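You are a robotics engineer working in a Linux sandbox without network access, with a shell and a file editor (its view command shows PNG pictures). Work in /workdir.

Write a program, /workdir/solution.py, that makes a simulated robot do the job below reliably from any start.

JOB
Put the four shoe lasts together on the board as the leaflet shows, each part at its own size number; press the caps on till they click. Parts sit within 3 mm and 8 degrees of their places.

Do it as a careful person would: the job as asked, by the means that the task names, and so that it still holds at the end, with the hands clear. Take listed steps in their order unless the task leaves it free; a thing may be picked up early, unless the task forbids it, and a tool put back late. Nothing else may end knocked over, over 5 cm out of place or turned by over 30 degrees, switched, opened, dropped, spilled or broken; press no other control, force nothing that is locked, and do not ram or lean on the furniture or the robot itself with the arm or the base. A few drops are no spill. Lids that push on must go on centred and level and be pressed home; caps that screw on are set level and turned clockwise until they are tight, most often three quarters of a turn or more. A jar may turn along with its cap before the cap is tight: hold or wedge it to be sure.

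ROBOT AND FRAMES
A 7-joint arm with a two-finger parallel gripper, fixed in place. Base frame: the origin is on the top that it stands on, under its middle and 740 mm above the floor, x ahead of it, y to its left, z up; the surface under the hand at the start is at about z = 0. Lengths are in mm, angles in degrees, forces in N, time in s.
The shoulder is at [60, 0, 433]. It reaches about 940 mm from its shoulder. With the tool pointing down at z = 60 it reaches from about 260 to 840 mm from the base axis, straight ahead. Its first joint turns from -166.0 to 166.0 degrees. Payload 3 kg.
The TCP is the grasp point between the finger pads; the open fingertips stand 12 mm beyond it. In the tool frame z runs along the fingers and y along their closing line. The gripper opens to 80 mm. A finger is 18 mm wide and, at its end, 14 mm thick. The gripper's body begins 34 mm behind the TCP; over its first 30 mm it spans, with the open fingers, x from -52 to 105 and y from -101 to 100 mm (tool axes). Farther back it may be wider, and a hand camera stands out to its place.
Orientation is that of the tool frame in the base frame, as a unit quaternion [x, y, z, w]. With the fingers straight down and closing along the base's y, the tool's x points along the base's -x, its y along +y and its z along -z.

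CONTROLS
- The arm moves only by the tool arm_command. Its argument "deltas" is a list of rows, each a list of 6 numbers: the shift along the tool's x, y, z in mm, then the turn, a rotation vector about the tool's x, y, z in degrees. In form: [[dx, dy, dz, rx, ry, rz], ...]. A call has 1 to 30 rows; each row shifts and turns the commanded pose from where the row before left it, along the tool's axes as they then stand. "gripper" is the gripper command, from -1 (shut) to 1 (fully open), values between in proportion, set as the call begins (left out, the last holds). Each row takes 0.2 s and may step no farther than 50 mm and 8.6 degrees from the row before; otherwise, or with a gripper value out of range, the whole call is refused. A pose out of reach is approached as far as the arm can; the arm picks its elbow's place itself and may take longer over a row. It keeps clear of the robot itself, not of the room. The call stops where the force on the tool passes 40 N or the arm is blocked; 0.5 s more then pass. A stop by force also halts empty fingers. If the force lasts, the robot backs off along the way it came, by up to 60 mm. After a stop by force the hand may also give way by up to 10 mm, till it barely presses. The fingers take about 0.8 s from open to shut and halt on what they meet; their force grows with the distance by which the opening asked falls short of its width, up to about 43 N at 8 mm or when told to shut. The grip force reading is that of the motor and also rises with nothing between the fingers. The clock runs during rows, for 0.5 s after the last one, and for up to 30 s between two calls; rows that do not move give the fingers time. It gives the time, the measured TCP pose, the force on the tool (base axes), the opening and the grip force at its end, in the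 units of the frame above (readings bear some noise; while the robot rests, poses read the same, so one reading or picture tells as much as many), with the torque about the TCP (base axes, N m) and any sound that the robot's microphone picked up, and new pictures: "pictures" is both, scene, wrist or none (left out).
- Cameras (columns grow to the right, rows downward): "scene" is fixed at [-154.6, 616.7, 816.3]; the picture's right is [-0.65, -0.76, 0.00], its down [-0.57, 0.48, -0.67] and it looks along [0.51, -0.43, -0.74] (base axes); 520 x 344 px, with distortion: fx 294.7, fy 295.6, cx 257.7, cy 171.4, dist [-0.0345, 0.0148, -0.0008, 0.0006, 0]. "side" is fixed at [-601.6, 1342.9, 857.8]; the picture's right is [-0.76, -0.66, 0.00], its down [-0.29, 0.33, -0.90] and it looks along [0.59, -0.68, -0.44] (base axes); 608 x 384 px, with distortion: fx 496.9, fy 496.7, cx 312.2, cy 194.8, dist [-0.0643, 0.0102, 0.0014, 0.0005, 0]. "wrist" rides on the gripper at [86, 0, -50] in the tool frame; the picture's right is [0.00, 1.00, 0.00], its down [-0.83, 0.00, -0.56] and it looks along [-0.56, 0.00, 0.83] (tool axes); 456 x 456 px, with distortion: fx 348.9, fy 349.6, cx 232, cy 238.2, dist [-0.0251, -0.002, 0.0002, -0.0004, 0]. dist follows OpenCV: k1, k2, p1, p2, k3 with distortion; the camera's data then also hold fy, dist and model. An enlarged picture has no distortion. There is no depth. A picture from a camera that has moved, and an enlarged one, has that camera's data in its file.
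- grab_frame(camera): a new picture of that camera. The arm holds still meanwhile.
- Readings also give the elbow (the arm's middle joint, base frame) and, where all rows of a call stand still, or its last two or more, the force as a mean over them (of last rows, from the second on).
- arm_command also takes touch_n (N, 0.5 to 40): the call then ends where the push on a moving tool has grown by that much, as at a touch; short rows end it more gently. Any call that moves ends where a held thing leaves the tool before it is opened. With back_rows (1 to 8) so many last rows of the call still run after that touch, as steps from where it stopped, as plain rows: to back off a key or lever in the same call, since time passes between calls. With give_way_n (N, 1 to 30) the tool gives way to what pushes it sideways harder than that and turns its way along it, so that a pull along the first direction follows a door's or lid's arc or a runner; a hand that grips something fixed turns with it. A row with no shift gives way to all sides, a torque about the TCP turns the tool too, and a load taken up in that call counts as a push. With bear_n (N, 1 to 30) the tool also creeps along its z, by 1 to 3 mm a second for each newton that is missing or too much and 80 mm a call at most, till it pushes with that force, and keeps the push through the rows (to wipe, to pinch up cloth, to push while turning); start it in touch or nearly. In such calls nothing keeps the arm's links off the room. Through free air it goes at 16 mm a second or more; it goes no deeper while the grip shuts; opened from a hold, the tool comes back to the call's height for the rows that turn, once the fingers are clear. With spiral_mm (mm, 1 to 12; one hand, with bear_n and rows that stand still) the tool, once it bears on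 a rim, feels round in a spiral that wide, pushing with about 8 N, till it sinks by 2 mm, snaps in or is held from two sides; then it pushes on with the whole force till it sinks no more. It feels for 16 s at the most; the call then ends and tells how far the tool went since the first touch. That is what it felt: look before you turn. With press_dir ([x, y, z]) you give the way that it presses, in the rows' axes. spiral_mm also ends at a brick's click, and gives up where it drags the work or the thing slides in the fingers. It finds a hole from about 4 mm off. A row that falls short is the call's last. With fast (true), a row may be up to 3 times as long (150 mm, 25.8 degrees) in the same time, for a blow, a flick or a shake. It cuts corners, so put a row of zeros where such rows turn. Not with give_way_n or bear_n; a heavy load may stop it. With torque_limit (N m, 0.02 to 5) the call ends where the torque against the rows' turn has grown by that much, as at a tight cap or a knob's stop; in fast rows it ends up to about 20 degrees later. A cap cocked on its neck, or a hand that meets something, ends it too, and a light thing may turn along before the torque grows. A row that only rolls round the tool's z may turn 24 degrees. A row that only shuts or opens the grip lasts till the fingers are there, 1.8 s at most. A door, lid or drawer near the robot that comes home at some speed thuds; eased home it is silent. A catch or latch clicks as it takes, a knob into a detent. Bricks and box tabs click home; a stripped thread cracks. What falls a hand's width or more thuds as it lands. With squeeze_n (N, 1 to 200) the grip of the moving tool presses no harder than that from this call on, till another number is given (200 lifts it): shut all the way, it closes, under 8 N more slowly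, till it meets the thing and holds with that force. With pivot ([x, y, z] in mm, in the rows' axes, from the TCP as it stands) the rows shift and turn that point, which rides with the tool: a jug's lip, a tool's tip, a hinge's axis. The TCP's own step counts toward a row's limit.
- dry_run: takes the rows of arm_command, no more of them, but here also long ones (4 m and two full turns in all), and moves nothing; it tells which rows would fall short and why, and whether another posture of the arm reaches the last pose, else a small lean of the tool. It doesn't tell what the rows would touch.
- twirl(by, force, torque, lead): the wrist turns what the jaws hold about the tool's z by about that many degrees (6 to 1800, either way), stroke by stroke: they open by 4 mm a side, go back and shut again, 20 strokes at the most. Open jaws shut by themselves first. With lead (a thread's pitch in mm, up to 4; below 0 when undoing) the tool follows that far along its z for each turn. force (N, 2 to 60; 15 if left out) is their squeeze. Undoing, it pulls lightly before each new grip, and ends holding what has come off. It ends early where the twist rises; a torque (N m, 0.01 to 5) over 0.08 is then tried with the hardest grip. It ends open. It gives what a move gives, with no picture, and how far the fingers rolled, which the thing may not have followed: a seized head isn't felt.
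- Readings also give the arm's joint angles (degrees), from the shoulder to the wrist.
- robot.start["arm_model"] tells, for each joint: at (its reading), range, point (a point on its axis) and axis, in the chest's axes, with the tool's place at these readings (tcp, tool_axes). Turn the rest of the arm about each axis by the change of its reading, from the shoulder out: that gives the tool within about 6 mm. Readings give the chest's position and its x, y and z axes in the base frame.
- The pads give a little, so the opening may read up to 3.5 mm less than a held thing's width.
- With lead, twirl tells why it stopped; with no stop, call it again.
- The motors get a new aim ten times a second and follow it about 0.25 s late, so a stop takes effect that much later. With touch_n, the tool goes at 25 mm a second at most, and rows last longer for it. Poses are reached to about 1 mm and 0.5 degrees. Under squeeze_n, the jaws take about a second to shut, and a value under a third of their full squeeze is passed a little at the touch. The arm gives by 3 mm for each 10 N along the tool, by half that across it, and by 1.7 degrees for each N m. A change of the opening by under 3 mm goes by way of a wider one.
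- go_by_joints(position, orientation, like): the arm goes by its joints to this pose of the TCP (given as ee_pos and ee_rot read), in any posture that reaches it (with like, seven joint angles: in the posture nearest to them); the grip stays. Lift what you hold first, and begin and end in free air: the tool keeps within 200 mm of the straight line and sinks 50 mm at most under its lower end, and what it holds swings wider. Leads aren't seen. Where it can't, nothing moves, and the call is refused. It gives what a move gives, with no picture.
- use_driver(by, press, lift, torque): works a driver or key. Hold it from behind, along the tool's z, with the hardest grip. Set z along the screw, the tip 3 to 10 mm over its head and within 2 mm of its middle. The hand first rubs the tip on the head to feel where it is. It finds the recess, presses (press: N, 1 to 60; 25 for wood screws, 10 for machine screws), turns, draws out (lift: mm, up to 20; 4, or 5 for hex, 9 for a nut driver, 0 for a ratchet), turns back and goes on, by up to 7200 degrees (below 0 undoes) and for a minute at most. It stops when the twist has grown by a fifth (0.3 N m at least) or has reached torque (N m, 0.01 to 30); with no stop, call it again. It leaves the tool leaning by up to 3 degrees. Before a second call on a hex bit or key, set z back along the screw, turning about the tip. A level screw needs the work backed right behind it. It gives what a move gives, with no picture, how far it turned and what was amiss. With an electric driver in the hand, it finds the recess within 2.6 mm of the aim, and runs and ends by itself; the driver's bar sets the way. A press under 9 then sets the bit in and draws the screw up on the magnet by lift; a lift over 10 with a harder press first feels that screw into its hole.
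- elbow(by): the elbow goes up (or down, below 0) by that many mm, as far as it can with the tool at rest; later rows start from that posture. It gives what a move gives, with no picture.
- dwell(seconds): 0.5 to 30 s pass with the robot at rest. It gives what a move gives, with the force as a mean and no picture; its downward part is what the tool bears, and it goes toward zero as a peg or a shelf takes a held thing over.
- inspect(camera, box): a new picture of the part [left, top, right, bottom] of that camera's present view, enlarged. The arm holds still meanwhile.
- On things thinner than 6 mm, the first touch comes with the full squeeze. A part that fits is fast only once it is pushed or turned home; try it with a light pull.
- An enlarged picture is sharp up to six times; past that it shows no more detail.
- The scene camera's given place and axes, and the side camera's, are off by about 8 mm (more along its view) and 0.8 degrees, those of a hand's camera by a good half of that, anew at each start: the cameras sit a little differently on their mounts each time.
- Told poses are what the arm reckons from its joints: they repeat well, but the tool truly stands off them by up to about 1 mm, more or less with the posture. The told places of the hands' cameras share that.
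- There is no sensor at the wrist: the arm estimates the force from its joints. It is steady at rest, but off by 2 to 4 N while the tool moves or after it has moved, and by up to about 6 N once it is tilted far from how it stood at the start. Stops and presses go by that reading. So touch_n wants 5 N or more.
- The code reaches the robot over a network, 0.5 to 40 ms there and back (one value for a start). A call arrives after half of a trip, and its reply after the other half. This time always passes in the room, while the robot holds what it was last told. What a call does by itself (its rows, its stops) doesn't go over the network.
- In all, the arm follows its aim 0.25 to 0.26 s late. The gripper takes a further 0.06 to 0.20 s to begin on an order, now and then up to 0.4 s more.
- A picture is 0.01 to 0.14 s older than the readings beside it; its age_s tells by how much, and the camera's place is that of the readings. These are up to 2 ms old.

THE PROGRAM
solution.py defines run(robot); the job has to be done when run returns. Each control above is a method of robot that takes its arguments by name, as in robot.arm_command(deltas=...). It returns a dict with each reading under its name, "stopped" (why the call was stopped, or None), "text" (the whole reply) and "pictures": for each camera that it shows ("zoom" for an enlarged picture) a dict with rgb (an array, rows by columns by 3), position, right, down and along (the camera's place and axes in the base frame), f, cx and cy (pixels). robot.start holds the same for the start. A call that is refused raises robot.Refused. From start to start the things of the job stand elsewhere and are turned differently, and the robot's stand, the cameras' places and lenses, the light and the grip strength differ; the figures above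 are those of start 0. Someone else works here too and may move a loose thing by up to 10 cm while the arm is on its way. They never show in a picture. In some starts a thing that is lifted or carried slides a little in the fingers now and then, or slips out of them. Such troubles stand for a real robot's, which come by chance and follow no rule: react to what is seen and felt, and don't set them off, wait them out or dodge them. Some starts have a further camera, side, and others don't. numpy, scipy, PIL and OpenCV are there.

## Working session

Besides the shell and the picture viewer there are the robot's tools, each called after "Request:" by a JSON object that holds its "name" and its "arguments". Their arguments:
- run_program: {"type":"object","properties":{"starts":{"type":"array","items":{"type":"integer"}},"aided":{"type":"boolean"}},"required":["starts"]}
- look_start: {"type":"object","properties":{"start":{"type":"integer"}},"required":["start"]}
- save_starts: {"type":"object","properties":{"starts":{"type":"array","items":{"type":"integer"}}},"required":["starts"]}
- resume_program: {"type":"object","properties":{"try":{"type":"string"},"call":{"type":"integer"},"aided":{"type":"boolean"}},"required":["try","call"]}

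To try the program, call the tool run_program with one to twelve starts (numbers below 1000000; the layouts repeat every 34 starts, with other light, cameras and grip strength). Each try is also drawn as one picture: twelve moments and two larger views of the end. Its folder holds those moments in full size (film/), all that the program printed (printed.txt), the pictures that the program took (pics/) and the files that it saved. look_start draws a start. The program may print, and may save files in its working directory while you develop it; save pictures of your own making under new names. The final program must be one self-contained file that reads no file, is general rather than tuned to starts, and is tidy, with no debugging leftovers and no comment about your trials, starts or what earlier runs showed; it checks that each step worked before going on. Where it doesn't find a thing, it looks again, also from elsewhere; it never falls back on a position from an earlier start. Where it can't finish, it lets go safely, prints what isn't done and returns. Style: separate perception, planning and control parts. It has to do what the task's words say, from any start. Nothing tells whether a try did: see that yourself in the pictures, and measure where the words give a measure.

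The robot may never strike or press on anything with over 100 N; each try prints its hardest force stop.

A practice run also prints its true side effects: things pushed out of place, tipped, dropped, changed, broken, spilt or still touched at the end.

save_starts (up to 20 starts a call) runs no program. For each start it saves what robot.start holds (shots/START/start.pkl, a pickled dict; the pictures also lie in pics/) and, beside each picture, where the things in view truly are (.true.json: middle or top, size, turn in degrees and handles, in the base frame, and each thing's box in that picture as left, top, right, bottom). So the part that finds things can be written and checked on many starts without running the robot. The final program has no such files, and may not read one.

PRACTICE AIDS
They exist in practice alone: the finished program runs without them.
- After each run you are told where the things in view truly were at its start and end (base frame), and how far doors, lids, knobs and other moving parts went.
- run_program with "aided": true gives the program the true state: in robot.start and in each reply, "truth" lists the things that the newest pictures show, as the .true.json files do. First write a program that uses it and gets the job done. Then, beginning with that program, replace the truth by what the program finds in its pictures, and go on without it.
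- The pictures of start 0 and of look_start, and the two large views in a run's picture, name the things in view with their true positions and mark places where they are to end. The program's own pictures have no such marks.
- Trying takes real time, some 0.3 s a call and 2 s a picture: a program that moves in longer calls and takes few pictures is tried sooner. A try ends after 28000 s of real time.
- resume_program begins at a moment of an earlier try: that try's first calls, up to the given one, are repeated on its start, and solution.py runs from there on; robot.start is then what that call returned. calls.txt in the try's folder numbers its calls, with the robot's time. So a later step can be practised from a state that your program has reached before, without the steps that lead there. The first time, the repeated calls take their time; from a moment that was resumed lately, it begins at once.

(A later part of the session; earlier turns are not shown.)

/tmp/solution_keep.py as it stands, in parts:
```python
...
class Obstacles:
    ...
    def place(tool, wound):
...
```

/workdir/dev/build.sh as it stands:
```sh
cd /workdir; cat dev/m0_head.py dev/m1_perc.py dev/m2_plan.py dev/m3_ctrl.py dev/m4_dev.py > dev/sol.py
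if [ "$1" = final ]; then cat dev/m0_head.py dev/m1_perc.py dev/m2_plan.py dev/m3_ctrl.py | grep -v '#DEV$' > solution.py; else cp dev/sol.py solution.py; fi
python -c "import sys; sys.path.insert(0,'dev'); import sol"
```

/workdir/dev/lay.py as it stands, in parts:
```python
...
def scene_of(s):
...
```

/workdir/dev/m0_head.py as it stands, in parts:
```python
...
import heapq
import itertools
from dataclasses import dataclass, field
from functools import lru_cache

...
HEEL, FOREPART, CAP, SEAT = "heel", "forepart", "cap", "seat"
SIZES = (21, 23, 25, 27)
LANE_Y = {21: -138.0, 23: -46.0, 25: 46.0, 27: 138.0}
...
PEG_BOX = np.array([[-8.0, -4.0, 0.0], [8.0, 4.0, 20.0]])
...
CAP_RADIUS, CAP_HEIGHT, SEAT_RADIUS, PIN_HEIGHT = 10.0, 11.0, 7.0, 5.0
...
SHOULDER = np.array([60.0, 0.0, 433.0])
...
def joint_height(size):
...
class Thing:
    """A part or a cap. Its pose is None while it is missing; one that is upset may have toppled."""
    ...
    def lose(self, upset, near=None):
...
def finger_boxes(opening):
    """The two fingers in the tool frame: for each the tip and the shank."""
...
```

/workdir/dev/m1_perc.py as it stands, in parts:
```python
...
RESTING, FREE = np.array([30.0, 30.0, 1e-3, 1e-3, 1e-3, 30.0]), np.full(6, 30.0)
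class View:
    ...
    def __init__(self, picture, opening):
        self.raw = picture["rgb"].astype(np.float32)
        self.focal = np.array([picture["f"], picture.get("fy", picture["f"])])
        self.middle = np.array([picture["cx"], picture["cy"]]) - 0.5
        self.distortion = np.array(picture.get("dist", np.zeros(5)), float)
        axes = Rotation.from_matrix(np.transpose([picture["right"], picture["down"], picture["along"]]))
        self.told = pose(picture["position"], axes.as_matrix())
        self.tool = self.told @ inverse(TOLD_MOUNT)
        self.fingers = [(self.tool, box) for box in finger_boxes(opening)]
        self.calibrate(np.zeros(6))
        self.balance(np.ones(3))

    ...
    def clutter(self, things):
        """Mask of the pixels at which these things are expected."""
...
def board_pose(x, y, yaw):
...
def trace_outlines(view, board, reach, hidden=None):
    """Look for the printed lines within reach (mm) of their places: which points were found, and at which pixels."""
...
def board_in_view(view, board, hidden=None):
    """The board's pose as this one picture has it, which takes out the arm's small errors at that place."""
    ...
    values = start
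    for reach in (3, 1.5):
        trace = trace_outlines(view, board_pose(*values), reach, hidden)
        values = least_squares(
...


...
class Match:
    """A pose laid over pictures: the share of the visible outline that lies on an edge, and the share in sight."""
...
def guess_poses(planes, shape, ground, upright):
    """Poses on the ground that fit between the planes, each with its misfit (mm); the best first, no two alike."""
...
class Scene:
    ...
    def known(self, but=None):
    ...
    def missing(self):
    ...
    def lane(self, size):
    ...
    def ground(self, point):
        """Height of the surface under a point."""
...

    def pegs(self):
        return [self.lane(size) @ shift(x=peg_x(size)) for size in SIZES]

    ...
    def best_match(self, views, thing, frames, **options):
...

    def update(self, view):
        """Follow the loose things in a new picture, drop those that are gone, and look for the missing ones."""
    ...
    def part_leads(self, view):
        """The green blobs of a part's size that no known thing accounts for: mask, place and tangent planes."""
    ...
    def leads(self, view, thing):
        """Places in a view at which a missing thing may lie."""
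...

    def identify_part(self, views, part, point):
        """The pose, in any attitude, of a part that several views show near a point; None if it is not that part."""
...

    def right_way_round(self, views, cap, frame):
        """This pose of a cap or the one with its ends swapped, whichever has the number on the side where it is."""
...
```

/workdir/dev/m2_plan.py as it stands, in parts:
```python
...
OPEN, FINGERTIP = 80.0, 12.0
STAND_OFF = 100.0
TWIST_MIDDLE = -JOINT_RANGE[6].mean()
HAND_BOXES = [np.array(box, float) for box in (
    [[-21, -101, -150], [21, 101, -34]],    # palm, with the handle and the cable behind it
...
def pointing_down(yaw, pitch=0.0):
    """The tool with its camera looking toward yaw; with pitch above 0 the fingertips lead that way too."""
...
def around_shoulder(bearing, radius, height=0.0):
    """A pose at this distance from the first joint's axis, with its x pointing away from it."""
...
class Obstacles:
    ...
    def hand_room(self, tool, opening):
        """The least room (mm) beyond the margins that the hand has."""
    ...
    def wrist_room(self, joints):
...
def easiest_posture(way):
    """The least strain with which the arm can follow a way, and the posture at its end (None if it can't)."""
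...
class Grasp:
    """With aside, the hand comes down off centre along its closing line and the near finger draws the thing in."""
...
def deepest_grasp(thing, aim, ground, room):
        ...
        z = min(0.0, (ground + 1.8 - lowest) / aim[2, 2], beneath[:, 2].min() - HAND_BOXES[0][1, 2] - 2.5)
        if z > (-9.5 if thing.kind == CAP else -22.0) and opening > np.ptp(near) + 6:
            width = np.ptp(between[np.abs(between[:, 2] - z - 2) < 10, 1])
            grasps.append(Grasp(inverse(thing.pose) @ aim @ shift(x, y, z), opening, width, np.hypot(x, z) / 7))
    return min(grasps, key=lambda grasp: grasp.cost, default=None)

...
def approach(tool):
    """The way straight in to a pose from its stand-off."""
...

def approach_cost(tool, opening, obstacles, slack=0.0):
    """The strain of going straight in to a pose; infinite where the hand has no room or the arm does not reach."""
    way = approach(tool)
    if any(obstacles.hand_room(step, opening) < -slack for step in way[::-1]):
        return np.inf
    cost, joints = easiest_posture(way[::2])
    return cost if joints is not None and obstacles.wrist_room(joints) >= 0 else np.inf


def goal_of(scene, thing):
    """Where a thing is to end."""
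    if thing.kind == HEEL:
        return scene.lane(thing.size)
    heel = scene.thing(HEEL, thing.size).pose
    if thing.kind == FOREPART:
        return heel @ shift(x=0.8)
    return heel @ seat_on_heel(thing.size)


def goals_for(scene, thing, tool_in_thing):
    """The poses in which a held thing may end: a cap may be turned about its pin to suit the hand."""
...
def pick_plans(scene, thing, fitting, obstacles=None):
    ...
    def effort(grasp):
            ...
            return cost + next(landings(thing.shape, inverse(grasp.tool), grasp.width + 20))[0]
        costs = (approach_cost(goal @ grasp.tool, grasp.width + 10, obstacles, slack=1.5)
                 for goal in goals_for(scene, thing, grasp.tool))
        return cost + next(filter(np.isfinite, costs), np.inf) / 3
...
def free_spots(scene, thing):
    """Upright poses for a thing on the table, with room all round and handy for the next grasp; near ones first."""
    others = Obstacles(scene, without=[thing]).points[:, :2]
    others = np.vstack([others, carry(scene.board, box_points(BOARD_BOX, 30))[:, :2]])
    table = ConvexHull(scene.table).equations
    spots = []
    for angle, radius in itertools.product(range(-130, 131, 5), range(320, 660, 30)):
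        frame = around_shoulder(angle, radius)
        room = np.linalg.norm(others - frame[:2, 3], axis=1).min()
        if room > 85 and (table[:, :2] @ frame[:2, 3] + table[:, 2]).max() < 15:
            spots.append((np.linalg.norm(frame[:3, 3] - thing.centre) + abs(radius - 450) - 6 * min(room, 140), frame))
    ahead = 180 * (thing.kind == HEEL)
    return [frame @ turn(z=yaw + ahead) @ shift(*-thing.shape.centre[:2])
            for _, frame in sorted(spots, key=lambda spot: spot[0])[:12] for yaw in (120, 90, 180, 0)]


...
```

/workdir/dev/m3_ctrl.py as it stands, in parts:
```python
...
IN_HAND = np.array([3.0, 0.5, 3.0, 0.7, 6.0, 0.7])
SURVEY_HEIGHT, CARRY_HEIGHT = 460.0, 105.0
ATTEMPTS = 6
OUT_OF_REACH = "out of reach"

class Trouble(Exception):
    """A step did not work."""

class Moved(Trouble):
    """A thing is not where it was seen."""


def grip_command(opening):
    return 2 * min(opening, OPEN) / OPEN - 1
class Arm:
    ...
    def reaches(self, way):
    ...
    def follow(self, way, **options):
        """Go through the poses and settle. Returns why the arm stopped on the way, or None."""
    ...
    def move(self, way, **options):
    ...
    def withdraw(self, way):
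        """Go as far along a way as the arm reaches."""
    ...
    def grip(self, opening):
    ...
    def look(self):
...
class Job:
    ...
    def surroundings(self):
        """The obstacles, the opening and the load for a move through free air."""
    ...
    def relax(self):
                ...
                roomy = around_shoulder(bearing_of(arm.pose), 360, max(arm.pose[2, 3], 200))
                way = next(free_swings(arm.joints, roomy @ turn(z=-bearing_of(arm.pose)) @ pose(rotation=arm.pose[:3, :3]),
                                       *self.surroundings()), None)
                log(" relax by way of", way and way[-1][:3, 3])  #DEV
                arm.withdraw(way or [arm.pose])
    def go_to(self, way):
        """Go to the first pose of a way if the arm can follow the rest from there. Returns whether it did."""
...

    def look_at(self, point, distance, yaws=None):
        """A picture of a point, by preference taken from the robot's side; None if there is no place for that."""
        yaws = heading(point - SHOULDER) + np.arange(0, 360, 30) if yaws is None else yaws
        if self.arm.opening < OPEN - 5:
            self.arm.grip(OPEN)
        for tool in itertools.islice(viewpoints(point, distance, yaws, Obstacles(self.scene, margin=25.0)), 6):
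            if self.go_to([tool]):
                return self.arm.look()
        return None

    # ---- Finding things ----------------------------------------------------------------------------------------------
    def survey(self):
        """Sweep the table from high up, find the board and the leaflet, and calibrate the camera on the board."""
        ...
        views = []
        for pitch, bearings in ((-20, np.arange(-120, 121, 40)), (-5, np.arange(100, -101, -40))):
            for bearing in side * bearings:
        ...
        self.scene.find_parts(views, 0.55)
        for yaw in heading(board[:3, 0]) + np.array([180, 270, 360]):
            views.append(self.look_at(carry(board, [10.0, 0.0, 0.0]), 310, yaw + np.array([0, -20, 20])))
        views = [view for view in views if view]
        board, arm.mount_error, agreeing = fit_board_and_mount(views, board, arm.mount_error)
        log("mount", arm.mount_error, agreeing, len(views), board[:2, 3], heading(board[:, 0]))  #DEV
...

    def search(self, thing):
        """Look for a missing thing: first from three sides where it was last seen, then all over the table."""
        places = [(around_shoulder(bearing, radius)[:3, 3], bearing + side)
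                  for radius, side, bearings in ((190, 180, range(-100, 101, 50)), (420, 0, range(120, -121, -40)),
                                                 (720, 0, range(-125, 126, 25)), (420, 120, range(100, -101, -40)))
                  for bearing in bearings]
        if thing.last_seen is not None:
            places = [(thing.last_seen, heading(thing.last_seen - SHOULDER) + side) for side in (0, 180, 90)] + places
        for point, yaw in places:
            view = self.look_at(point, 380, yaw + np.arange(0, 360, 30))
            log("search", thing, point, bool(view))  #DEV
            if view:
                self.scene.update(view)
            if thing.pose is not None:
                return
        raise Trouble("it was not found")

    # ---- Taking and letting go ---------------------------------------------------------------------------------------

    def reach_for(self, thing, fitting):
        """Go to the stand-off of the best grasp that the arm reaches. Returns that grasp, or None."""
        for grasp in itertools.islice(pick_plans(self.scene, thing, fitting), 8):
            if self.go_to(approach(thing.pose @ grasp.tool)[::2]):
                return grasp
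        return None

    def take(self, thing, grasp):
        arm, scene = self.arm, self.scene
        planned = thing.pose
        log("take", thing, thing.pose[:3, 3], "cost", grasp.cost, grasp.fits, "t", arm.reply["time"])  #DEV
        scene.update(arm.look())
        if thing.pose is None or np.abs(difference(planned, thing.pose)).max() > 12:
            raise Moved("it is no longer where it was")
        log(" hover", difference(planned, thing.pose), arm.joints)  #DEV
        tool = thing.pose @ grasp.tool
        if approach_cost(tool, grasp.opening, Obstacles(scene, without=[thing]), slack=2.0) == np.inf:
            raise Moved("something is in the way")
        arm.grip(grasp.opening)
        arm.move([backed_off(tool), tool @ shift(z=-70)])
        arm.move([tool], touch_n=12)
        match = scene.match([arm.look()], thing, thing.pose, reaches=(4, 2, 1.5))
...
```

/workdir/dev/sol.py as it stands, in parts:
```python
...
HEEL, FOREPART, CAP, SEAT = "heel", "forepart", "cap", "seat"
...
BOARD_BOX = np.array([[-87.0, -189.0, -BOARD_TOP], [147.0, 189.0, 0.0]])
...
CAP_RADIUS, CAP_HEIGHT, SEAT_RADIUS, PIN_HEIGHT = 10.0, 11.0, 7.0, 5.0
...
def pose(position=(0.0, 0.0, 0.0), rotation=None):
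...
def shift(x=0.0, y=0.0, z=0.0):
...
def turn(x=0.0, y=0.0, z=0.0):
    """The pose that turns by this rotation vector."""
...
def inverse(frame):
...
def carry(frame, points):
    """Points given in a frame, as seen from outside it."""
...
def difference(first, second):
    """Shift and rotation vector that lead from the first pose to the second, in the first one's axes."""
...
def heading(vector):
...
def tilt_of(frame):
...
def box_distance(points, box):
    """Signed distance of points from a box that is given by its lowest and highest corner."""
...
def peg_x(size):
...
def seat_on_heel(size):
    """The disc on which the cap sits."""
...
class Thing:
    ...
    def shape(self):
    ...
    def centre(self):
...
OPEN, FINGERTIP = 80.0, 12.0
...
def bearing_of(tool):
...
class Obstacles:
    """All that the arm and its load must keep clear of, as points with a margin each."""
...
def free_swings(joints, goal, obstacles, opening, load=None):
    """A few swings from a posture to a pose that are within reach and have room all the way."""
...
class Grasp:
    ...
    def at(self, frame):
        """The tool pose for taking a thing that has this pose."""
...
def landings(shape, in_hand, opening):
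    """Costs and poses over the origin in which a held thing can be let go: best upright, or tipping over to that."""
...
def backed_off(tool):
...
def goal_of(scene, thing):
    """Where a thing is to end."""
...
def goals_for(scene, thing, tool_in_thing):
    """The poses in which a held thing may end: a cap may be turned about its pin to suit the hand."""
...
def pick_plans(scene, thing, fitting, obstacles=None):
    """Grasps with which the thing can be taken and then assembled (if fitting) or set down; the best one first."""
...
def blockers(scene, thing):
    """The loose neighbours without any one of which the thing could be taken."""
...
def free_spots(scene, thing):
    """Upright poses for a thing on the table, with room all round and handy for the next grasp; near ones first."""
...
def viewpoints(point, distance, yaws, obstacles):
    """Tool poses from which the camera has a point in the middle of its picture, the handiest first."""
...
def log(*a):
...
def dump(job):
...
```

```bash
cd /workdir && python - <<'E'
p='dev/m2_plan.py'; s=open(p).read()
def rep(a,b):
    global s
    assert s.count(a)==1,(s.count(a),a); s=s.replace(a,b)
rep('''        if z > (-9.5 if thing.kind == CAP else -22.0) and opening > np.ptp(near) + 6:
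            width = np.ptp(between[np.abs(between[:, 2] - z - 2) < 10, 1])
            grasps.append(Grasp(inverse(thing.pose) @ aim @ shift(x, y, z), opening, width, np.hypot(x, z) / 7))
''','''        held = between[np.abs(between[:, 2] - z - 2) < 10, 1]
        if z > (-9.5 if thing.kind == CAP else -22.0) and opening > np.ptp(near) + 6 and len(held):
            grasps.append(Grasp(inverse(thing.pose) @ aim @ shift(x, y, z), opening, np.ptp(held), np.hypot(x, z) / 7))
''')
rep('''def approach_cost(tool, opening, obstacles, slack=0.0):
    """The strain of going straight in to a pose; infinite where the hand has no room or the arm does not reach."""
    way = approach(tool)
    if any(obstacles.hand_room(step, opening) < -slack for step in way[::-1]):
        return np.inf
    cost, joints = easiest_posture(way[::2])
    return cost if joints is not None and obstacles.wrist_room(joints) >= 0 else np.inf
''','''def approach_cost(tool, opening, obstacles, slack=2.5):
    """The cost of going straight in to a pose: high where the hand cuts into the margins, infinite beyond slack."""
    way, room = approach(tool), 0.0
    for step in way[::-1]:
        room = min(room, obstacles.hand_room(step, opening))
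        if room < -slack:
            return np.inf
    cost, joints = easiest_posture(way[::2])
    return cost - 6 * room if joints is not None and obstacles.wrist_room(joints) >= 0 else np.inf
''')
rep('''    heel = scene.thing(HEEL, thing.size).pose
    if thing.kind == FOREPART:
        return heel @ shift(x=0.8)
    return heel @ seat_on_heel(thing.size)
''','''    heel, peg = scene.thing(HEEL, thing.size).pose, shift(x=peg_x(thing.size))
    if thing.kind == FOREPART:
        return pose((heel @ peg)[:3, 3], scene.board[:3, :3]) @ inverse(peg) @ DOVETAIL_PLAY
    return heel @ seat_on_heel(thing.size)
''')
rep('''    """Where a thing is to end."""''','''    """Where a thing is to end. A heel has some play about its peg, which the forepart is to take out."""''')
rep("STAND_OFF = 100.0\n","STAND_OFF = 100.0\nDOVETAIL_PLAY = shift(x=0.8)\n")
rep('''        costs = (approach_cost(goal @ grasp.tool, grasp.width + 10, obstacles, slack=1.5)
''','''        costs = (approach_cost(goal @ grasp.tool, grasp.width + 10, obstacles, slack=1.5)
''')
rep('''    """Upright poses for a thing on the table, with room all round and handy for the next grasp; near ones first."""
''','''    """Spots on the table with room all round, turned so that the thing is handy there; near ones first."""
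''')
rep('''        if room > 85 and (table''','''        if room > needed and (table''')
rep('''    spots = []
    for angle, radius in itertools.product(range(-130, 131, 5), range(320, 660, 30)):''','''    needed, spots = np.linalg.norm(np.ptp(thing.shape.hull[:, :2], axis=0)) / 2 + 12, []
    for angle, radius in itertools.product(range(-120, 121, 4), range(320, 660, 25)):''')
rep('''    return [frame @ turn(z=yaw + ahead) @ shift(*-thing.shape.centre[:2])
            for _, frame in sorted(spots, key=lambda spot: spot[0])[:12] for yaw in (120, 90, 180, 0)]
''','''    return [frame @ turn(z=yaw + ahead) for _, frame in sorted(spots, key=lambda spot: spot[0])[:20:2]
            for yaw in (90, 135, 45, 180, 0, -45, -90)]


def search_places(last_seen):
    """Points to look at for a missing thing and the sides to look from: where it was, then all over the table."""
    near = [] if last_seen is None else [(last_seen, side) for side in (0, 180, 90, -90)]
    rings = ((420, 0, range(120, -121, -40)), (190, 180, range(-100, 101, 50)), (720, 0, range(125, -126, -25)),
             (420, 120, range(-100, 101, 40)))
    return near + [(around_shoulder(bearing, radius)[:3, 3], side)
                   for radius, side, bearings in rings for bearing in bearings]
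''')
open(p,'w').write(s)

p='dev/m1_perc.py'; s=open(p).read()
a=s.index("    def identify_part(self"); b=s.index("    def right_way_round(self")
s=s[:a]+'''    def identify(self, views, point):
        """Give its pose to the loose thing that several views show near a point, in whatever attitude it lies."""
        parts = [thing for thing in self.things if thing.kind != CAP and not thing.placed]
        planes = [planes for view in views for _, place, planes in self.part_leads(view)
                  if np.linalg.norm(place - point) < 45]
        if parts and len(planes) > 1:
            matches = {part: self.part_between(views, part, np.vstack(planes), self.ground(point)) for part in parts}
            part = max(parts, key=lambda one: matches[one].support)
            log(" identify", part, np.array([m.support for m in matches.values()]), tilt_of(matches[part].pose), matches[part].pose[:3, 3])  #DEV
            if matches[part].support > 0.7:
                part.pose, part.upset = self.settled(views, part, matches[part].pose), False
        for cap in (thing for thing in self.missing() if thing.kind == CAP):
            match = self.cap_near(views, cap, point)
            if match.support > 0.5:
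                cap.pose, cap.upset = self.right_way_round(views, cap, match.pose), False
            log(" identify", cap, match.support, cap.pose is not None and (tilt_of(cap.pose), cap.pose[:3, 3]))  #DEV

    def part_between(self, views, part, planes, ground):
        guesses = itertools.islice(guess_poses(planes, part.shape, ground, upright=False), 14)
        return self.best_match(views, part, [frame for _, frame in guesses], slack=FREE, reaches=(6, 4, 2, 1.5, 1.5))

    def settled(self, views, part, frame):
        """The pose with its sole flat on the ground if this one is close to that."""
        level = shift(*frame[:2, 3], self.ground(frame[:3, 3])) @ turn(z=heading(frame[:, 0]))
        return self.match(views, part, level).pose if np.abs(difference(level, frame)).max() < 3.5 else frame

    def cap_near(self, views, cap, point):
        """The best match of a cap that lies near a point, on either end or on its rim."""
        places = [place for view in views for place in self.leads(view, cap) if np.linalg.norm(place - point) < 25]
        if len(places) < min(2, len(views)):
            return Match(None)
        flat = shift(*np.median(places, axis=0)[:2], self.ground(point))
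        on_rim = [flat @ shift(z=CAP_RADIUS) @ turn(z=yaw) @ turn(y=90) @ shift(z=-CAP_HEIGHT / 2)
                  for yaw in range(0, 180, 20)]
        return self.best_match(views, cap, [flat] + on_rim, reaches=(4, 2, 1.5, 1.5))

'''+s[b:]
rep('''    def pegs(self):''','''    def strays(self):
        """The loose things that lie on the board."""
        return [thing for thing in self.known() if not thing.placed and box_distance(
            carry(inverse(self.board) @ thing.pose, thing.shape.hull)[:, :2], BOARD_BOX[:, :2]).min() < -8]

    def pegs(self):''')
rep('''    for reach in (3, 1.5):
        trace = trace_outlines(view, board_pose(*values), reach, hidden)''','''    for reach in (5, 3, 1.5):
        trace = trace_outlines(view, board_pose(*values), reach, hidden)''')
open(p,'w').write(s)
E
grep -h '^ board' runs/016*/log.txt runs/014*/log.txt | awk '{gsub(/[\[\]]/," "); printf "%s %s %s | ", $2,$3,$7}' | fold -w 200 | head -20
```

```text
-0.76 0.98 -0.1 | -0.64 0.65 -0.02 | -1.72 1. -0.25 | 0.08 0.64 0.02 | 0.5 0.54 0.05 | 0.64 -0.04 0.12 | 0.24 -0.21 0.01 | 0.07 1.27 0.03 | 0.4 -0.42 -0.04 | 0.37 -0.36 -0.05 | 0.34 -0.39 -0.05 | 0.11
 0.04 -0.01 | 0.05 0.01 -0.03 | -0.07 0.09 0.02 | 0.04 -0.01 0.01 | -0.21 -0.1 0.03 | -1.11 0.21 -0. | -0.8 -0.26 0.1 | -0.55 -0.52 0.08 | -0.44 -0.34 0.02 | 0.12 0.21 0.03 | 0.07 0.48 0.03 | 0.29 0.4
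2 -0. | 0.09 0.47 0.03 | -0.45 -0.09 0.02 | -0.87 0.03 -0.1 | -0.7 0.08 0.01 | -0.14 -0.34 -0.06 | 0.16 -0.36 -0.11 | 0.24 -0.61 -0.05 | -0.8 -0.36 -0.26 | 0.56 -0.71 -0.01 | 0.25 -0.42 0.03 | 0.32 -0
.16 -0.02 | 0.34 -0.32 0.03 | 0.3 -0.02 0.01 | 0.35 -0.08 0.02 | 0.36 -0.23 0.03 | 0.38 -0.19 0.04 | 0.28 -0.18 0.01 | 0.54 -0.29 0.06 | 0.11 -0.14 0.04 | 0.41 -0.37 0.03 | 0.17 -0.02 -0.01 | 0.35 -0.
13 0.02 | 0.31 -0.11 0.02 | 0.61 -0.16 0.05 | 0.12 -0.16 0.05 | 0.51 -0.31 0.06 | 0.3 -0.14 0.01 | 0.27 -0.08 0.01 | 0.16 0.12 0.01 | 0.14 -0.16 0.04 | 0.46 -0.07 0.07 | 0.45 -0.31 0.1 | 0.46 -0.07 0.
02 | 0.34 -0.05 0.05 | 0.39 -0.06 0. | 0.18 -0.11 0.05 | 0.48 -0.1 0.02 | 0.24 -0.17 0.08 | 0.36 -0.28 0.08 | 0.29 -0.16 0.02 | 0.59 -0.16 0.02 | -0.27 0.58 0.06 | -0.62 0.56 0.21 | -0.21 0.62 0.01 | 
0.39 -0.09 -0.08 | 0.18 -0.09 -0.03 | -0.11 -0.2 -0.09 | 0.14 -0.11 -0. | -0.44 0.23 0.04 | -0.45 -0.01 0.06 | 0.03 0.09 0.09 | -0.13 0.36 0.02 | -0.88 -0.78 0. | -1.17 -0.88 0. | -1.37 -0.68 0. | -1.
56 -0.88 0. | -0.77 -0.23 0.06 | -0.55 -0.12 0.13 | -0.33 0.12 0.14 | -0.26 0.34 0.02 | 
```

```bash
cd /workdir && python - <<'E'
p='dev/m1_perc.py'; s=open(p).read()
s=s.replace("    for reach in (5, 3, 1.5):\n        trace = trace_outlines","    for reach in (3, 1.5):\n        trace = trace_outlines")
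open(p,'w').write(s)

p='dev/m3_ctrl.py'; s=open(p).read()
def rep(a,b):
    global s
    assert s.count(a)==1,(s.count(a),a); s=s.replace(a,b)
rep('''SURVEY_HEIGHT, CARRY_HEIGHT = 460.0, 105.0
ATTEMPTS = 6
''','''SURVEY_HEIGHT, CARRY_HEIGHT = 460.0, 105.0
ATTEMPTS = 12
''')
rep('''class Moved(Trouble):
    """A thing is not where it was seen."""


''','')
rep("import itertools\n","import itertools\n") if False else None
rep("((-20, np.arange(-120, 121, 40)), (-5, np.arange(100, -101, -40)))","((-20, np.linspace(-111, 111, 7)), (-5, np.linspace(100, -100, 6)))")
rep('''                way = next(free_swings(arm.joints, roomy @ turn(z=-bearing_of(arm.pose)) @ pose(rotation=arm.pose[:3, :3]),
                                       *self.surroundings()), None)
''','''                way = next(free_swings(arm.joints, pose(roomy[:3, 3], arm.pose[:3, :3]), *self.surroundings()), None)
''')
rep('''    def look_at(self, point, distance, yaws=None):
        """A picture of a point, by preference taken from the robot's side; None if there is no place for that."""
        yaws = heading(point - SHOULDER) + np.arange(0, 360, 30) if yaws is None else yaws
        if self.arm.opening < OPEN - 5:
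            self.arm.grip(OPEN)
        for tool in itertools.islice(viewpoints(point, distance, yaws, Obstacles(self.scene, margin=25.0)), 6):
            if self.go_to([tool]):
                return self.arm.look()
        return None
''','''    def looks_at(self, point, distance, sides, leeway=40):
        """Pictures of a point from those of these sides that the camera can get to; side 0 is the robot's."""
        if self.arm.opening < OPEN - 5:
            self.arm.grip(OPEN)
        for side in sides:
            yaws = heading(point - SHOULDER) + side + np.array(sorted(range(-leeway, leeway + 1, 20), key=abs))
            tools = itertools.islice(viewpoints(point, distance, yaws, Obstacles(self.scene, margin=25.0)), 6)
            if any(self.go_to([tool]) for tool in tools):
                yield self.arm.look()
''')
rep('''        for yaw in heading(board[:3, 0]) + np.array([180, 270, 360]):
            views.append(self.look_at(carry(board, [10.0, 0.0, 0.0]), 310, yaw + np.array([0, -20, 20])))
        views = [view for view in views if view]
''','''        middle = carry(board, [10.0, 0.0, 0.0])
        front = heading(-board[:3, 0]) - heading(middle - SHOULDER)
        views += self.looks_at(middle, 310, front + np.array([0, 90, 180]), leeway=20)
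''')
a=s.index("    def search(self, thing):")
s=s[:a]+'''    def search(self, thing):
        """Look for a missing thing, and examine from three sides whatever might be it."""
        places, thing.last_seen, examined = search_places(thing.last_seen), None, []
        for point, side in places:
            for view in self.looks_at(point, 380, [side], leeway=160):
                self.scene.update(view)
                leads = sorted(self.scene.leads(view, thing), key=lambda lead: np.linalg.norm(lead - point))
                log("search", thing, point, thing.pose is not None, np.array(leads).ravel())  #DEV
                for lead in leads:
                    if thing.pose is None and sum(np.linalg.norm(lead - other) < 40 for other in examined) < 2:
                        sides = 30 * len(examined) + np.array([0, 110, -100, 180, 55, -50])
                        self.scene.identify(list(itertools.islice(self.looks_at(lead, 290, sides), 3)), lead)
                        examined.append(lead)
            if thing.pose is not None:
                return
        thing.failures += ATTEMPTS / 2
        raise Trouble("it was not found")

    def confirm(self, thing, views=()):
        """Check that the thing is at its place, from further sides if these pictures leave a doubt."""
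        scene, heel = self.scene, self.scene.thing(HEEL, thing.size)
        for view in itertools.chain(views, self.looks_at(thing.centre, 240, (0, 90, -90))):
            for one in dict.fromkeys([heel, thing]):
                match = scene.match([view], one, one.pose)
                if match.support > 0.5 and match.in_sight > 0.25:
                    one.pose = match.pose
            error = np.linalg.norm(thing.centre - carry(goal_of(scene, thing), thing.shape.centre))
            log(" confirm", thing, difference(goal_of(scene, thing), thing.pose), error, match.support, match.in_sight)  #DEV
            if thing.pose is match.pose and error < (6.0 if thing is heel else 2.2):
                thing.placed = True
                return
        thing.lose(upset=True)
        raise Trouble("it does not sit at its place")

    # ---- Taking and letting go ---------------------------------------------------------------------------------------

    def reach_for(self, thing, fitting):
        """Go to the stand-off of the best grasp that the arm reaches. Returns that grasp, or None."""
        for grasp in itertools.islice(pick_plans(self.scene, thing, fitting), 8):
            if self.go_to(approach(grasp.at(thing.pose))[::2]):
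                return grasp
        return None

    def check_before_taking(self, thing, grasp):
        """See from the stand-off that the thing still lies as it did, and that the way to it is free."""
        scene, planned, view = self.scene, thing.pose, self.arm.look()
        scene.update(view)
        if thing.pose is None or np.abs(difference(planned, thing.pose)).max() > 12:
            raise Trouble("it is no longer where it was")
        match = scene.match([view], thing, thing.pose)
        log(" hover", difference(planned, thing.pose), match.support, match.in_sight, self.arm.joints)  #DEV
        if match.in_sight > 0.3 and match.support < (0.5 if thing.kind == CAP else 0.62):
            thing.lose(upset=True)
            raise Trouble("it does not lie as it seemed to")
        if approach_cost(grasp.at(thing.pose), grasp.opening, Obstacles(scene, without=[thing]), slack=4.0) == np.inf:
            raise Trouble("something is in the way")

    def take(self, thing, grasp):
        """From the stand-off, close the fingers on the thing and lift it."""
        arm, scene = self.arm, self.scene
        log("take", thing, thing.pose[:3, 3], "tilt", tilt_of(thing.pose), "cost", grasp.cost, "lean", 180 - tilt_of(grasp.at(thing.pose)), "t", arm.reply["time"])  #DEV
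        self.check_before_taking(thing, grasp)
        tool, rise = grasp.at(thing.pose), shift(z=65 if thing in scene.strays() else 10)
        thing.tried.append(grasp.tool)
        arm.grip(grasp.opening)
        arm.move([backed_off(tool), tool @ shift(z=-70)])
        arm.move([tool], touch_n=12)
        match = scene.match([arm.look()], thing, thing.pose, reaches=(4, 2, 1.5))
        log(" at grasp", difference(thing.pose, match.pose), match.support, match.in_sight, difference(tool, arm.pose))  #DEV
        if match.in_sight > 0.15:
            if match.support < 0.3 or np.abs(difference(thing.pose, match.pose)).max() > 6:
                raise Trouble("it is not between the fingers")
            thing.pose = match.pose
        in_hand = inverse(grasp.tool)
        in_hand[[0, 2], 3] = (inverse(arm.pose) @ thing.pose)[[0, 2], 3]
        arm.grip(0.0)
        log(" width", arm.opening, grasp.width, arm.reply["gripper_force"])  #DEV
        if arm.opening < max(EMPTY, grasp.width - 12):
            raise Trouble("the fingers did not close on it")
        self.held, self.in_hand = thing, in_hand
        arm.withdraw([rise @ tool, rise @ backed_off(tool)])

    def measure_load(self, view):
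        """Measure how the held thing sits in the fingers. Returns whether it was recognised."""
        thing, tool = self.held, view.tool
        slack = IN_HAND * (0.5 if thing.kind == CAP else 1)
        slides = itertools.product((0, 6, -6), (0, 6, 12, -6), (0, 12, -12, 24, -24))
        best = Match(tool @ self.in_hand)
        for x, z, pitch in sorted(slides, key=lambda slide: np.linalg.norm(np.multiply(slide, [1.2, 1, 0.5]))):
            start = tool @ shift(x, 0, z + FINGERTIP) @ turn(y=pitch) @ shift(z=-FINGERTIP) @ self.in_hand
            match = self.scene.match([view], thing, start, slack=slack, axes=tool[:3, :3], reaches=(5, 2.5, 1.5, 1.5))
            if match.support > best.support + 0.03 and match.in_sight > 0.12:
                best = match
            if best.support > (0.55 if thing.kind == CAP else 0.8):
                break
        log(" in hand", difference(tool @ self.in_hand, best.pose), best.support, best.in_sight, self.arm.opening)  #DEV
        if best.support > 0.45:
            thing.pose, self.in_hand = best.pose, inverse(tool) @ best.pose
        return best.support > 0.45

    def check_load(self, goal):
        """Take a picture, and see in it that the held thing can still be brought to its goal. Returns the picture."""
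        view, obstacles = self.arm.look(), Obstacles(self.scene, without=[self.held], margin=0.0)
        if not self.measure_load(view) or approach_cost(self.holding(goal), view.opening + 10, obstacles) == np.inf:
            raise Trouble("it has shifted in the fingers")
        return view

    def holding(self, frame):
        """The tool pose that brings the held thing to this pose."""
        return frame @ inverse(self.in_hand)

    def load_error(self, frame):
        return difference(frame, self.arm.pose @ self.in_hand)

    def bring_over(self, goals, opening, ahead=0.0):
        """Carry the held thing to above the first of the goals that is in reach, and return that goal."""
        obstacles = Obstacles(self.scene, without=[self.held], margin=0.0)
        for goal in goals:
            end = self.holding(goal)
            high = self.holding(shift(z=max(45.0, CARRY_HEIGHT - goal[2, 3])) @ goal @ shift(x=ahead))
            if approach_cost(end, opening, obstacles, slack=1.0) < np.inf and self.go_to([high, end]):
                return goal
        raise Trouble("no place for it is in reach")

    def release(self, frame, play=12.0):
        """Open, and back out from the thing that now has this pose."""
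        self.held.pose, self.held = frame, None
        self.arm.grip(self.arm.opening + play)
        self.arm.withdraw([backed_off(self.arm.pose)])

    def set_down(self):
        """Put the held thing on a free spot of the table, as nearly upright as the hand allows."""
        arm, thing = self.arm, self.held
        self.measure_load(arm.look())
        spots, best = free_spots(self.scene, thing), landings(thing.shape, self.in_hand, arm.opening + 20)
        goals = (spot @ landing for _, landing in itertools.islice(best, 0, 60, 12) for spot in spots)
        goal = self.bring_over(goals, arm.opening + 20)
        log(" set down", thing, goal[:3, 3], heading(goal[:, 0]), "tilt", tilt_of(goal), "lean", 180 - tilt_of(self.holding(goal)))  #DEV
        arm.move([self.holding(shift(z=22) @ goal)])
        arm.follow([self.holding(shift(z=-2) @ goal)], touch_n=10)
        thing.pose = goal
        self.let_go()

    def let_go(self):
        """Open wide and back out from a thing that may tip over."""
        thing, self.held = self.held, None
        thing.lose(upset=True)
        self.arm.grip(self.arm.opening + 20)
        self.arm.follow([backed_off(self.arm.pose)])

    # ---- The three steps of the leaflet ------------------------------------------------------------------------------

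    def fit_heel(self, heel):
        """Lower the heel over its peg."""
        arm, scene = self.arm, self.scene
        hover = shift(z=PEG_BOX[1, 2] + 8)
        goal = self.bring_over([goal_of(scene, heel)], arm.opening + 10)
        self.check_load(goal)
        for offset in ((0, 0), (0, 0), (1.2, 0), (-1.2, 0), (0, 1.2), (0, -1.2)):
            arm.move([self.holding(goal @ hover)])
            view = self.check_load(goal)
            board = board_in_view(view, scene.board, view.clutter(scene.known()))
            log(" board", difference(scene.board, board), arm.joints)  #DEV
            goal = board @ shift(y=LANE_Y[heel.size])
            arm.move([self.holding(goal @ shift(*offset, -4) @ hover)])
            arm.follow([self.holding(goal @ shift(*offset, -0.7))], touch_n=12)
            self.check_load(goal)
            log(" seated", self.load_error(goal), arm.reply["contact_force"])  #DEV
            if self.load_error(goal)[2] < 6:
                return self.seat(goal)
            arm.move([shift(z=hover[2, 3] - self.load_error(goal)[2]) @ arm.pose])
        raise Trouble("it does not go on its peg")

    def fit_forepart(self, forepart):
        """Slide the forepart's tenon down the dovetail of its heel."""
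        arm, scene = self.arm, self.scene
        heel, top = scene.thing(HEEL, forepart.size), joint_height(forepart.size)
        hover = shift(22, 0, top + 6)
        goal = self.bring_over([goal_of(scene, forepart)], arm.opening + 10, ahead=hover[0, 3])
        self.check_load(goal)
        for offset in ((0, 0), (0.9, 0), (0.3, 0.9), (0.3, -0.9), (-0.6, 0), (1.6, 0)):
            arm.move([self.holding(goal @ hover)])
            view = self.check_load(goal)
            match = scene.match([view], heel, heel.pose, reaches=(5, 3, 1.5, 1.5))
            log(" heel", difference(heel.pose, match.pose), match.support, match.in_sight, arm.joints)  #DEV
            if match.support < 0.5:
                heel.doubted = True
                raise Trouble("its heel is not seen on the peg")
            heel.pose = match.pose
            goal, joint = goal_of(scene, forepart), heel.pose @ DOVETAIL_PLAY
            for height in (6, 3, 0.8):
                arm.move([self.holding(joint @ shift(*offset, top + height))])
                arm.look()
            arm.follow([self.holding(joint @ shift(*offset, top - 7.5))], touch_n=10)
            self.check_load(goal)
            log(" entry", self.load_error(joint @ shift(z=top)), arm.reply["contact_force"], "askew", difference(goal, joint))  #DEV
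            if self.load_error(joint)[2] < top - 5.5:
                arm.follow([self.holding(joint @ shift(z=top - 25)), self.holding(goal @ shift(z=5))], touch_n=15)
                self.check_load(goal)
                if self.load_error(goal)[2] < top - 20:
                    return self.seat(goal)
            arm.move([shift(z=top + 8 - self.load_error(goal)[2]) @ arm.pose])
        raise Trouble("it does not go into the dovetail")

    def seat(self, goal):
        """Lower the held part the rest of its way, let go, and check that it is at its place."""
        part = self.held
        for touch in (12, 20):
            self.arm.follow([self.holding(goal @ shift(z=-0.5))], touch_n=touch)
            log(" seat", self.load_error(goal), self.arm.reply["contact_force"])  #DEV
            if self.load_error(goal)[2] < 2:
                break
        self.release(goal)
        self.confirm(part, [self.arm.look()])

    def fit_cap(self, cap):
        """Press the cap on its pin till it clicks."""
        arm, scene = self.arm, self.scene
        hover = shift(z=PIN_HEIGHT + 22)
        goal = self.bring_over(goals_for(scene, cap, inverse(self.in_hand)), arm.opening + 10)
        for depth in (9, 12, 14):
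            arm.move([self.holding(goal @ hover)])
            seat = scene.match([self.check_load(goal)], Thing(SEAT, cap.size), goal, reaches=(5, 3, 1.5, 1))
            log(" seat", difference(goal, seat.pose), seat.support, seat.in_sight)  #DEV
            goal = seat.pose if seat.support > 0.5 else goal
            arm.move([self.holding(goal @ shift(z=PIN_HEIGHT + 3))])
            arm.follow([self.holding(goal @ shift(z=-depth))], touch_n=32)
            log(" pressed", self.load_error(goal), arm.reply["contact_force"], arm.heard)  #DEV
            if "snap" in arm.heard or "click" in arm.heard:
                arm.follow([self.holding(goal)])
                self.release(goal)
                return self.confirm(cap, [arm.look()])
        raise Trouble("it does not click")

    # ---- The whole job -----------------------------------------------------------------------------------------------

    def advance(self, due):
        """Assemble one of the things that are due or, if none is ready for that, make one ready."""
        scene = self.scene
        for self.current in scene.missing():
            if self.current.last_seen is not None:
                return self.search(self.current)
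        wanted = [thing for thing in scene.strays() if thing.failures < ATTEMPTS][:1] or due
        for self.current in wanted:
            grasp = self.current in due and self.current.pose is not None and self.reach_for(self.current, fitting=True)
            if grasp:
                self.take(self.current, grasp)
                return {HEEL: self.fit_heel, FOREPART: self.fit_forepart, CAP: self.fit_cap}[self.held.kind](self.held)
        thing = self.current = wanted[0]
        thing.failures += 1
        if thing.pose is None:
            return self.search(thing)
        for loose in itertools.chain([thing], blockers(scene, thing)):
            grasp = self.reach_for(loose, fitting=False)
            if grasp:
                self.take(loose, grasp)
                return self.set_down()
        thing.lose(upset=True)
        raise Trouble("no grasp reaches it")

    def recover(self):
        """Get to a state with empty fingers in free air, and see what lies below."""
        arm = self.arm
        for _ in range(3):
            with suppress(Trouble):
                if self.held and arm.opening > EMPTY:
                    arm.withdraw([shift(z=max(0.0, CARRY_HEIGHT - (arm.pose @ self.in_hand)[2, 3])) @ arm.pose])
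                    self.set_down()
        if self.held and arm.opening > EMPTY:
            arm.follow([shift(z=-arm.pose[2, 3]) @ arm.pose], touch_n=10)
            self.held.pose = arm.pose @ self.in_hand
            self.let_go()
        elif self.held:
            self.held.lose(upset=True, near=arm.pose[:3, 3] * [1, 1, 0])
            self.held = None
        elif arm.reply["gripper_force"] > 5:
            arm.grip(max(arm.opening, 30) + 10)
        arm.follow([arm.pose @ shift(z=min(0.0, arm.pose[2, 3] - 135))])
        self.scene.update(arm.look())

    def attempt(self, action, *arguments):
        try:
            action(*arguments)
        except Trouble as trouble:
            print(f"{self.current}: {trouble}")
            log(f"TROUBLE {self.current}: {trouble}")  #DEV
            self.current.failures += 1
            self.recover()

    def assemble(self):
        """Do the steps in the leaflet's order, each for all sizes."""
        for kind in (HEEL, FOREPART, CAP):
            while due := [thing for thing in self.scene.things
                          if thing.kind == kind and not thing.placed and thing.failures < ATTEMPTS
                          and (kind == HEEL or self.scene.thing(HEEL, thing.size).placed)]:
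                self.attempt(self.advance, sorted(due, key=lambda thing: thing.failures))

    def inspect(self):
        """Look at each last once more. Returns whether all that was assembled is still at its place."""
        placed = [thing for thing in self.scene.things if thing.placed]
        for size in SIZES:
            views = list(self.looks_at(carry(self.scene.lane(size), [0.0, 0.0, 30.0]), 260, [0], leeway=160))
            for self.current in (thing for thing in placed if thing.size == size):
                if self.current.kind == HEEL or self.scene.thing(HEEL, size).placed:
                    self.attempt(self.confirm, self.current, views)
        return all(thing.placed for thing in placed)

    def work(self):
        self.survey()
        for _ in range(3):
            self.assemble()
            if self.inspect():
                break


def run(robot):
    job = Job(robot)
    try:
        job.work()
    except Trouble as trouble:
        print(trouble)
    finally:  #DEV
        dump(job)  #DEV
    left = [str(thing) for thing in job.scene.things if not thing.placed] if job.scene else ["everything"]
    print("Not done: " + ", ".join(left) if left else "All four lasts are together.")
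'''
rep("ATTEMPTS = 12\n","EMPTY = 8.0\nATTEMPTS = 12\n")
open(p,'w').write(s)

p='dev/m0_head.py'; s=open(p).read()
rep("import itertools\n","import itertools\nfrom contextlib import suppress\n")
open(p,'w').write(s)
p='dev/m1_perc.py'; s=open(p).read()
rep('''        self.fingers = [(self.tool, box) for box in finger_boxes(opening)]
''','''        self.opening, self.fingers = opening, [(self.tool, box) for box in finger_boxes(opening)]
''')
open(p,'w').write(s)
E
sh dev/build.sh
```

```text
(no output)
```

```bash
cd /workdir && python - <<'E'
def rep(a,b):
    global s
    assert s.count(a)==1,(s.count(a),a); s=s.replace(a,b)
p='dev/m3_ctrl.py'; s=open(p).read()
rep("                heel.doubted = True\n","                heel.lose(upset=True)\n")
rep('''            if thing.pose is not None:
                return
        thing.failures += ATTEMPTS / 2
''','''            if thing.pose is not None:
                thing.placed = is_at_place(self.scene, thing)
                return
        thing.failures += ATTEMPTS / 2
''')
rep('''        places, thing.last_seen, examined = search_places(thing.last_seen), None, []
''','''        places, thing.last_seen, examined = search_places(thing.last_seen), None, []
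        thing.failures += 0.25
''')
a=s.index("        for view in itertools.chain(views, self.looks_at(thing.centre"); b=s.index("        thing.lose(upset=True)\n        raise Trouble(\"it does not sit")
s=s[:a]+'''        for view in itertools.chain(views, self.looks_at(thing.centre, 240, (0, 90, -90))):
            if thing is not heel:
                scene.follow(view, heel)
            thing.placed = scene.follow(view, thing) and is_at_place(scene, thing)
            log(" confirm", thing, thing.placed, difference(goal_of(scene, thing), thing.pose), np.linalg.norm(thing.centre - carry(goal_of(scene, thing), thing.shape.centre)))  #DEV
            if thing.placed:
                return
'''+s[b:]
rep('''        if arm.opening < max(EMPTY, grasp.width - 12):''','''        if arm.opening < EMPTY or abs(arm.opening - grasp.width) > 12:''')
rep('log(" seat", self.load_error','log(" down", self.load_error')
rep('''            match = scene.match([view], heel, heel.pose, reaches=(5, 3, 1.5, 1.5))
            log(" heel", difference(heel.pose, match.pose), match.support, match.in_sight, arm.joints)  #DEV
            if match.support < 0.5:
                heel.lose(upset=True)
                raise Trouble("its heel is not seen on the peg")
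            heel.pose = match.pose
''','''            if not scene.follow(view, heel):
                heel.lose(upset=True)
                raise Trouble("its heel is not seen on the peg")
''')
a=s.index("    def assemble(self):"); b=s.index("    def inspect(self):")
s=s[:a]+s[b:]
rep('''            self.assemble()
''','''            while due := things_due(self.scene):
                self.attempt(self.advance, due)
''')
rep("ATTEMPTS = 12\n","")
open(p,'w').write(s)

p='dev/m2_plan.py'; s=open(p).read()
rep("STAND_OFF = 100.0\n","STAND_OFF = 100.0\nATTEMPTS = 12\n")
rep('''def goals_for(''','''def is_at_place(scene, thing):
    """A heel that stands upright near its place can only be on its peg; the others are measured against it."""
    if not thing.upright or not (thing.kind == HEEL or scene.thing(HEEL, thing.size).placed):
        return False
    error = np.linalg.norm(thing.centre - carry(goal_of(scene, thing), thing.shape.centre))
    return error < (6.0 if thing.kind == HEEL else 2.2)


def things_due(scene):
    """The things of the leaflet's earliest unfinished step that are still worth trying, the least troublesome first."""
    left = [thing for thing in scene.things if not thing.placed and thing.failures < ATTEMPTS
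            and (thing.kind == HEEL or scene.thing(HEEL, thing.size).placed)]
    return sorted((thing for thing in left if thing.kind == left[0].kind), key=lambda thing: thing.failures)


def goals_for(''')
open(p,'w').write(s)

p='dev/m1_perc.py'; s=open(p).read()
rep('''    def update(self, view):''','''    def follow(self, view, thing):
        """Correct a thing's pose by a picture. Returns whether the picture shows it there."""
        match = self.match([view], thing, thing.pose)
        log("  follow", thing, difference(thing.pose, match.pose), match.support, match.in_sight)  #DEV
        if seen := match.support > 0.5 and match.in_sight > 0.12:
            thing.pose = match.pose
        return seen

    def update(self, view):''')
open(p,'w').write(s)
E
sh dev/build.sh; cat > dev/p9.py <<'E'
import sys; sys.path.insert(0,'dev')
from lay import *
for s in range(34):
    sc=scene_of(s); n=[len(free_spots(sc,t))//7 for t in sc.known()]
    ob=Obstacles(sc,margin=10)
    r=[ob.room(around_shoulder(b,385,SURVEY_HEIGHT)@pointing_down(0,-20),80) for b in (-111,-37,0,37,111,120)]
    if min(n)<10 or s==0 or min(r[:-1])<0: print(s,n,np.round(r))
E
python dev/p9.py;  python dev/p7.py 5 7 18 20 22 29
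```

```text
0 [10, 10, 10, 10, 10, 10, 10, 10, 10, 10, 10, 10] [ 10.  10.  10.  10. -30. -71.]
1 [10, 10, 10, 10, 10, 10, 10, 10, 10, 10, 10, 10] [ 10.  10.  10.  10. -30. -71.]
2 [10, 10, 10, 10, 10, 10, 10, 10, 10, 10, 10, 10] [ 10.  10.  10.  10. -30. -71.]
3 [10, 10, 10, 10, 10, 10, 9, 10, 10, 10, 10, 10] [ 10.  10.  10.  10. -30. -71.]
4 [10, 10, 9, 10, 10, 7, 9, 2, 10, 10, 10, 10] [ 10.  10.  10.  10. -30. -71.]
5 [10, 10, 10, 10, 10, 10, 10, 10, 10, 10, 10, 10] [ 10.  10.  10.  10. -30. -71.]
6 [10, 10, 10, 10, 10, 10, 10, 10, 10, 10, 10] [ 10.  10.  10.  10. -30. -71.]
7 [10, 10, 10, 10, 10, 10, 10, 10, 10, 10, 10, 10] [ 10.  10.  10.  10. -30. -71.]
8 [10, 10, 10, 10, 7, 8, 8, 10, 10, 10, 10, 10] [ 10.  10.  10.  10. -30. -71.]
9 [10, 10, 10, 10, 10, 10, 10, 7, 10, 10, 10, 10] [ 10.  10.  10.  10. -30. -71.]
10 [10, 10, 10, 10, 10, 10, 9, 6, 10, 10, 10] [ 10.  10.  10.  10. -30. -71.]
11 [10, 10, 10, 10, 10, 10, 10, 10, 10, 10, 10, 10] [ 10.  10.  10.  10. -30. -71.]
12 [10, 10, 10, 10, 10, 10, 10, 10, 10, 10, 10, 10] [ 10.  10.  10.  10. -30. -71.]
13 [10, 10, 10, 10, 10, 10, 10, 10, 10, 10, 10, 10] [ 10.  10.  10.  10. -30. -71.]
14 [10, 10, 10, 10, 10, 10, 10, 10, 10, 10, 10, 10] [ 10.  10.  10.  10. -30. -71.]
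15 [10, 10, 10, 10, 10, 7, 7, 1, 10, 10, 10, 10] [ 10.  10.  10.  10. -30. -71.]
16 [10, 10, 10, 10, 10, 4, 6, 10, 10, 10, 10, 10] [ 10.  10.  10.  10. -30. -71.]
17 [10, 10, 10, 10, 8, 10, 8, 10, 10, 10, 10, 10] [ 10.  10.  10.  10. -30. -71.]
18 [10, 10, 10, 10, 10, 10, 10, 10, 10, 10, 10] [ 10.  10.  10.  10. -30. -71.]
19 [10, 10, 10, 10, 10, 10, 10, 8, 10, 10, 10, 10] [ 10.  10.  10.  10. -30. -71.]
20 [10, 10, 10, 10, 10, 10, 8, 8, 10, 10] [ 10.  10.  10.  10. -30. -71.]
21 [10, 10, 10, 10, 10, 10, 10, 8, 10, 10, 10, 10] [ 10.  10.  10.  10. -30. -71.]
22 [10, 10, 10, 10, 10, 10, 10, 10, 10, 10, 10, 10] [ 10.  10.  10.  10. -30. -71.]
23 [10, 10, 10, 10, 10, 10, 9, 8, 10, 10, 10, 10] [ 10.  10.  10.  10. -30. -71.]
24 [10, 10, 10, 10, 10, 10, 10, 9, 10, 10, 10, 10] [ 10.  10.  10.  10. -30. -71.]
25 [10, 10, 10, 10, 10, 9, 8, 5, 10, 10, 10, 10] [ 10.  10.  10.  10. -30. -71.]
26 [10, 10, 10, 10, 10, 10, 10, 10, 10, 10, 10, 10] [ 10.  10.  10.  10. -30. -71.]
27 [10, 10, 10, 10, 10, 10, 10, 2, 10, 10, 10, 10] [ 10.  10.  10.  10. -30. -71.]
28 [10, 10, 10, 10, 10, 10, 10, 10, 10, 10, 10, 10] [ 10.  10.  10.  10. -30. -71.]
29 [10, 10, 10, 10, 9, 10, 5, 3, 10, 10, 10, 10] [ 10.  10.  10.  10. -30. -71.]
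30 [10, 10, 10, 10, 10, 10, 10, 9, 10, 10, 10, 10] [ 10.  10.  10.  10. -30. -71.]
31 [10, 10, 10, 10, 10, 10, 10, 10, 10, 10, 10, 10] [ 10.  10.  10.  10. -30. -71.]
32 [10, 10, 10, 10, 10, 8, 10, 10, 10, 10, 10, 10] [ 10.  10.  10.  10. -30. -71.]
33 [10, 10, 10, 10, 10, 10, 10, 10, 10, 10, 10, 10] [ 10.  10.  10.  10. -30. -71.]
5 ['cap 27 [627. 418.] MOVE 3.1'] 2.1
7 ['forepart 27 [ 398. -214.] MOVE 5.6', 'cap 21 [159. 117.] MOVE 2.9'] 4.1
18 ['heel 23 [220. 237.] MOVE 2.7', 'cap 27 [156.  74.] MOVE 3.2'] 2.4
20 ['forepart 25 [593. 411.] MOVE 5.5'] 1.8
22 ['forepart 23 [ 622. -322.] MOVE 8.6'] 2.5
29 ['cap 25 [ 588. -272.] MOVE 6.2'] 2.5
```

```bash
cd /workdir && sed -i 's/((-20, np.linspace(-111, 111, 7)), (-5, np.linspace(100, -100, 6)))/((-20, np.linspace(-102, 102, 7)), (-5, np.linspace(85, -85, 6)))/' dev/m3_ctrl.py && sh dev/build.sh
```

```text
(no output)
```

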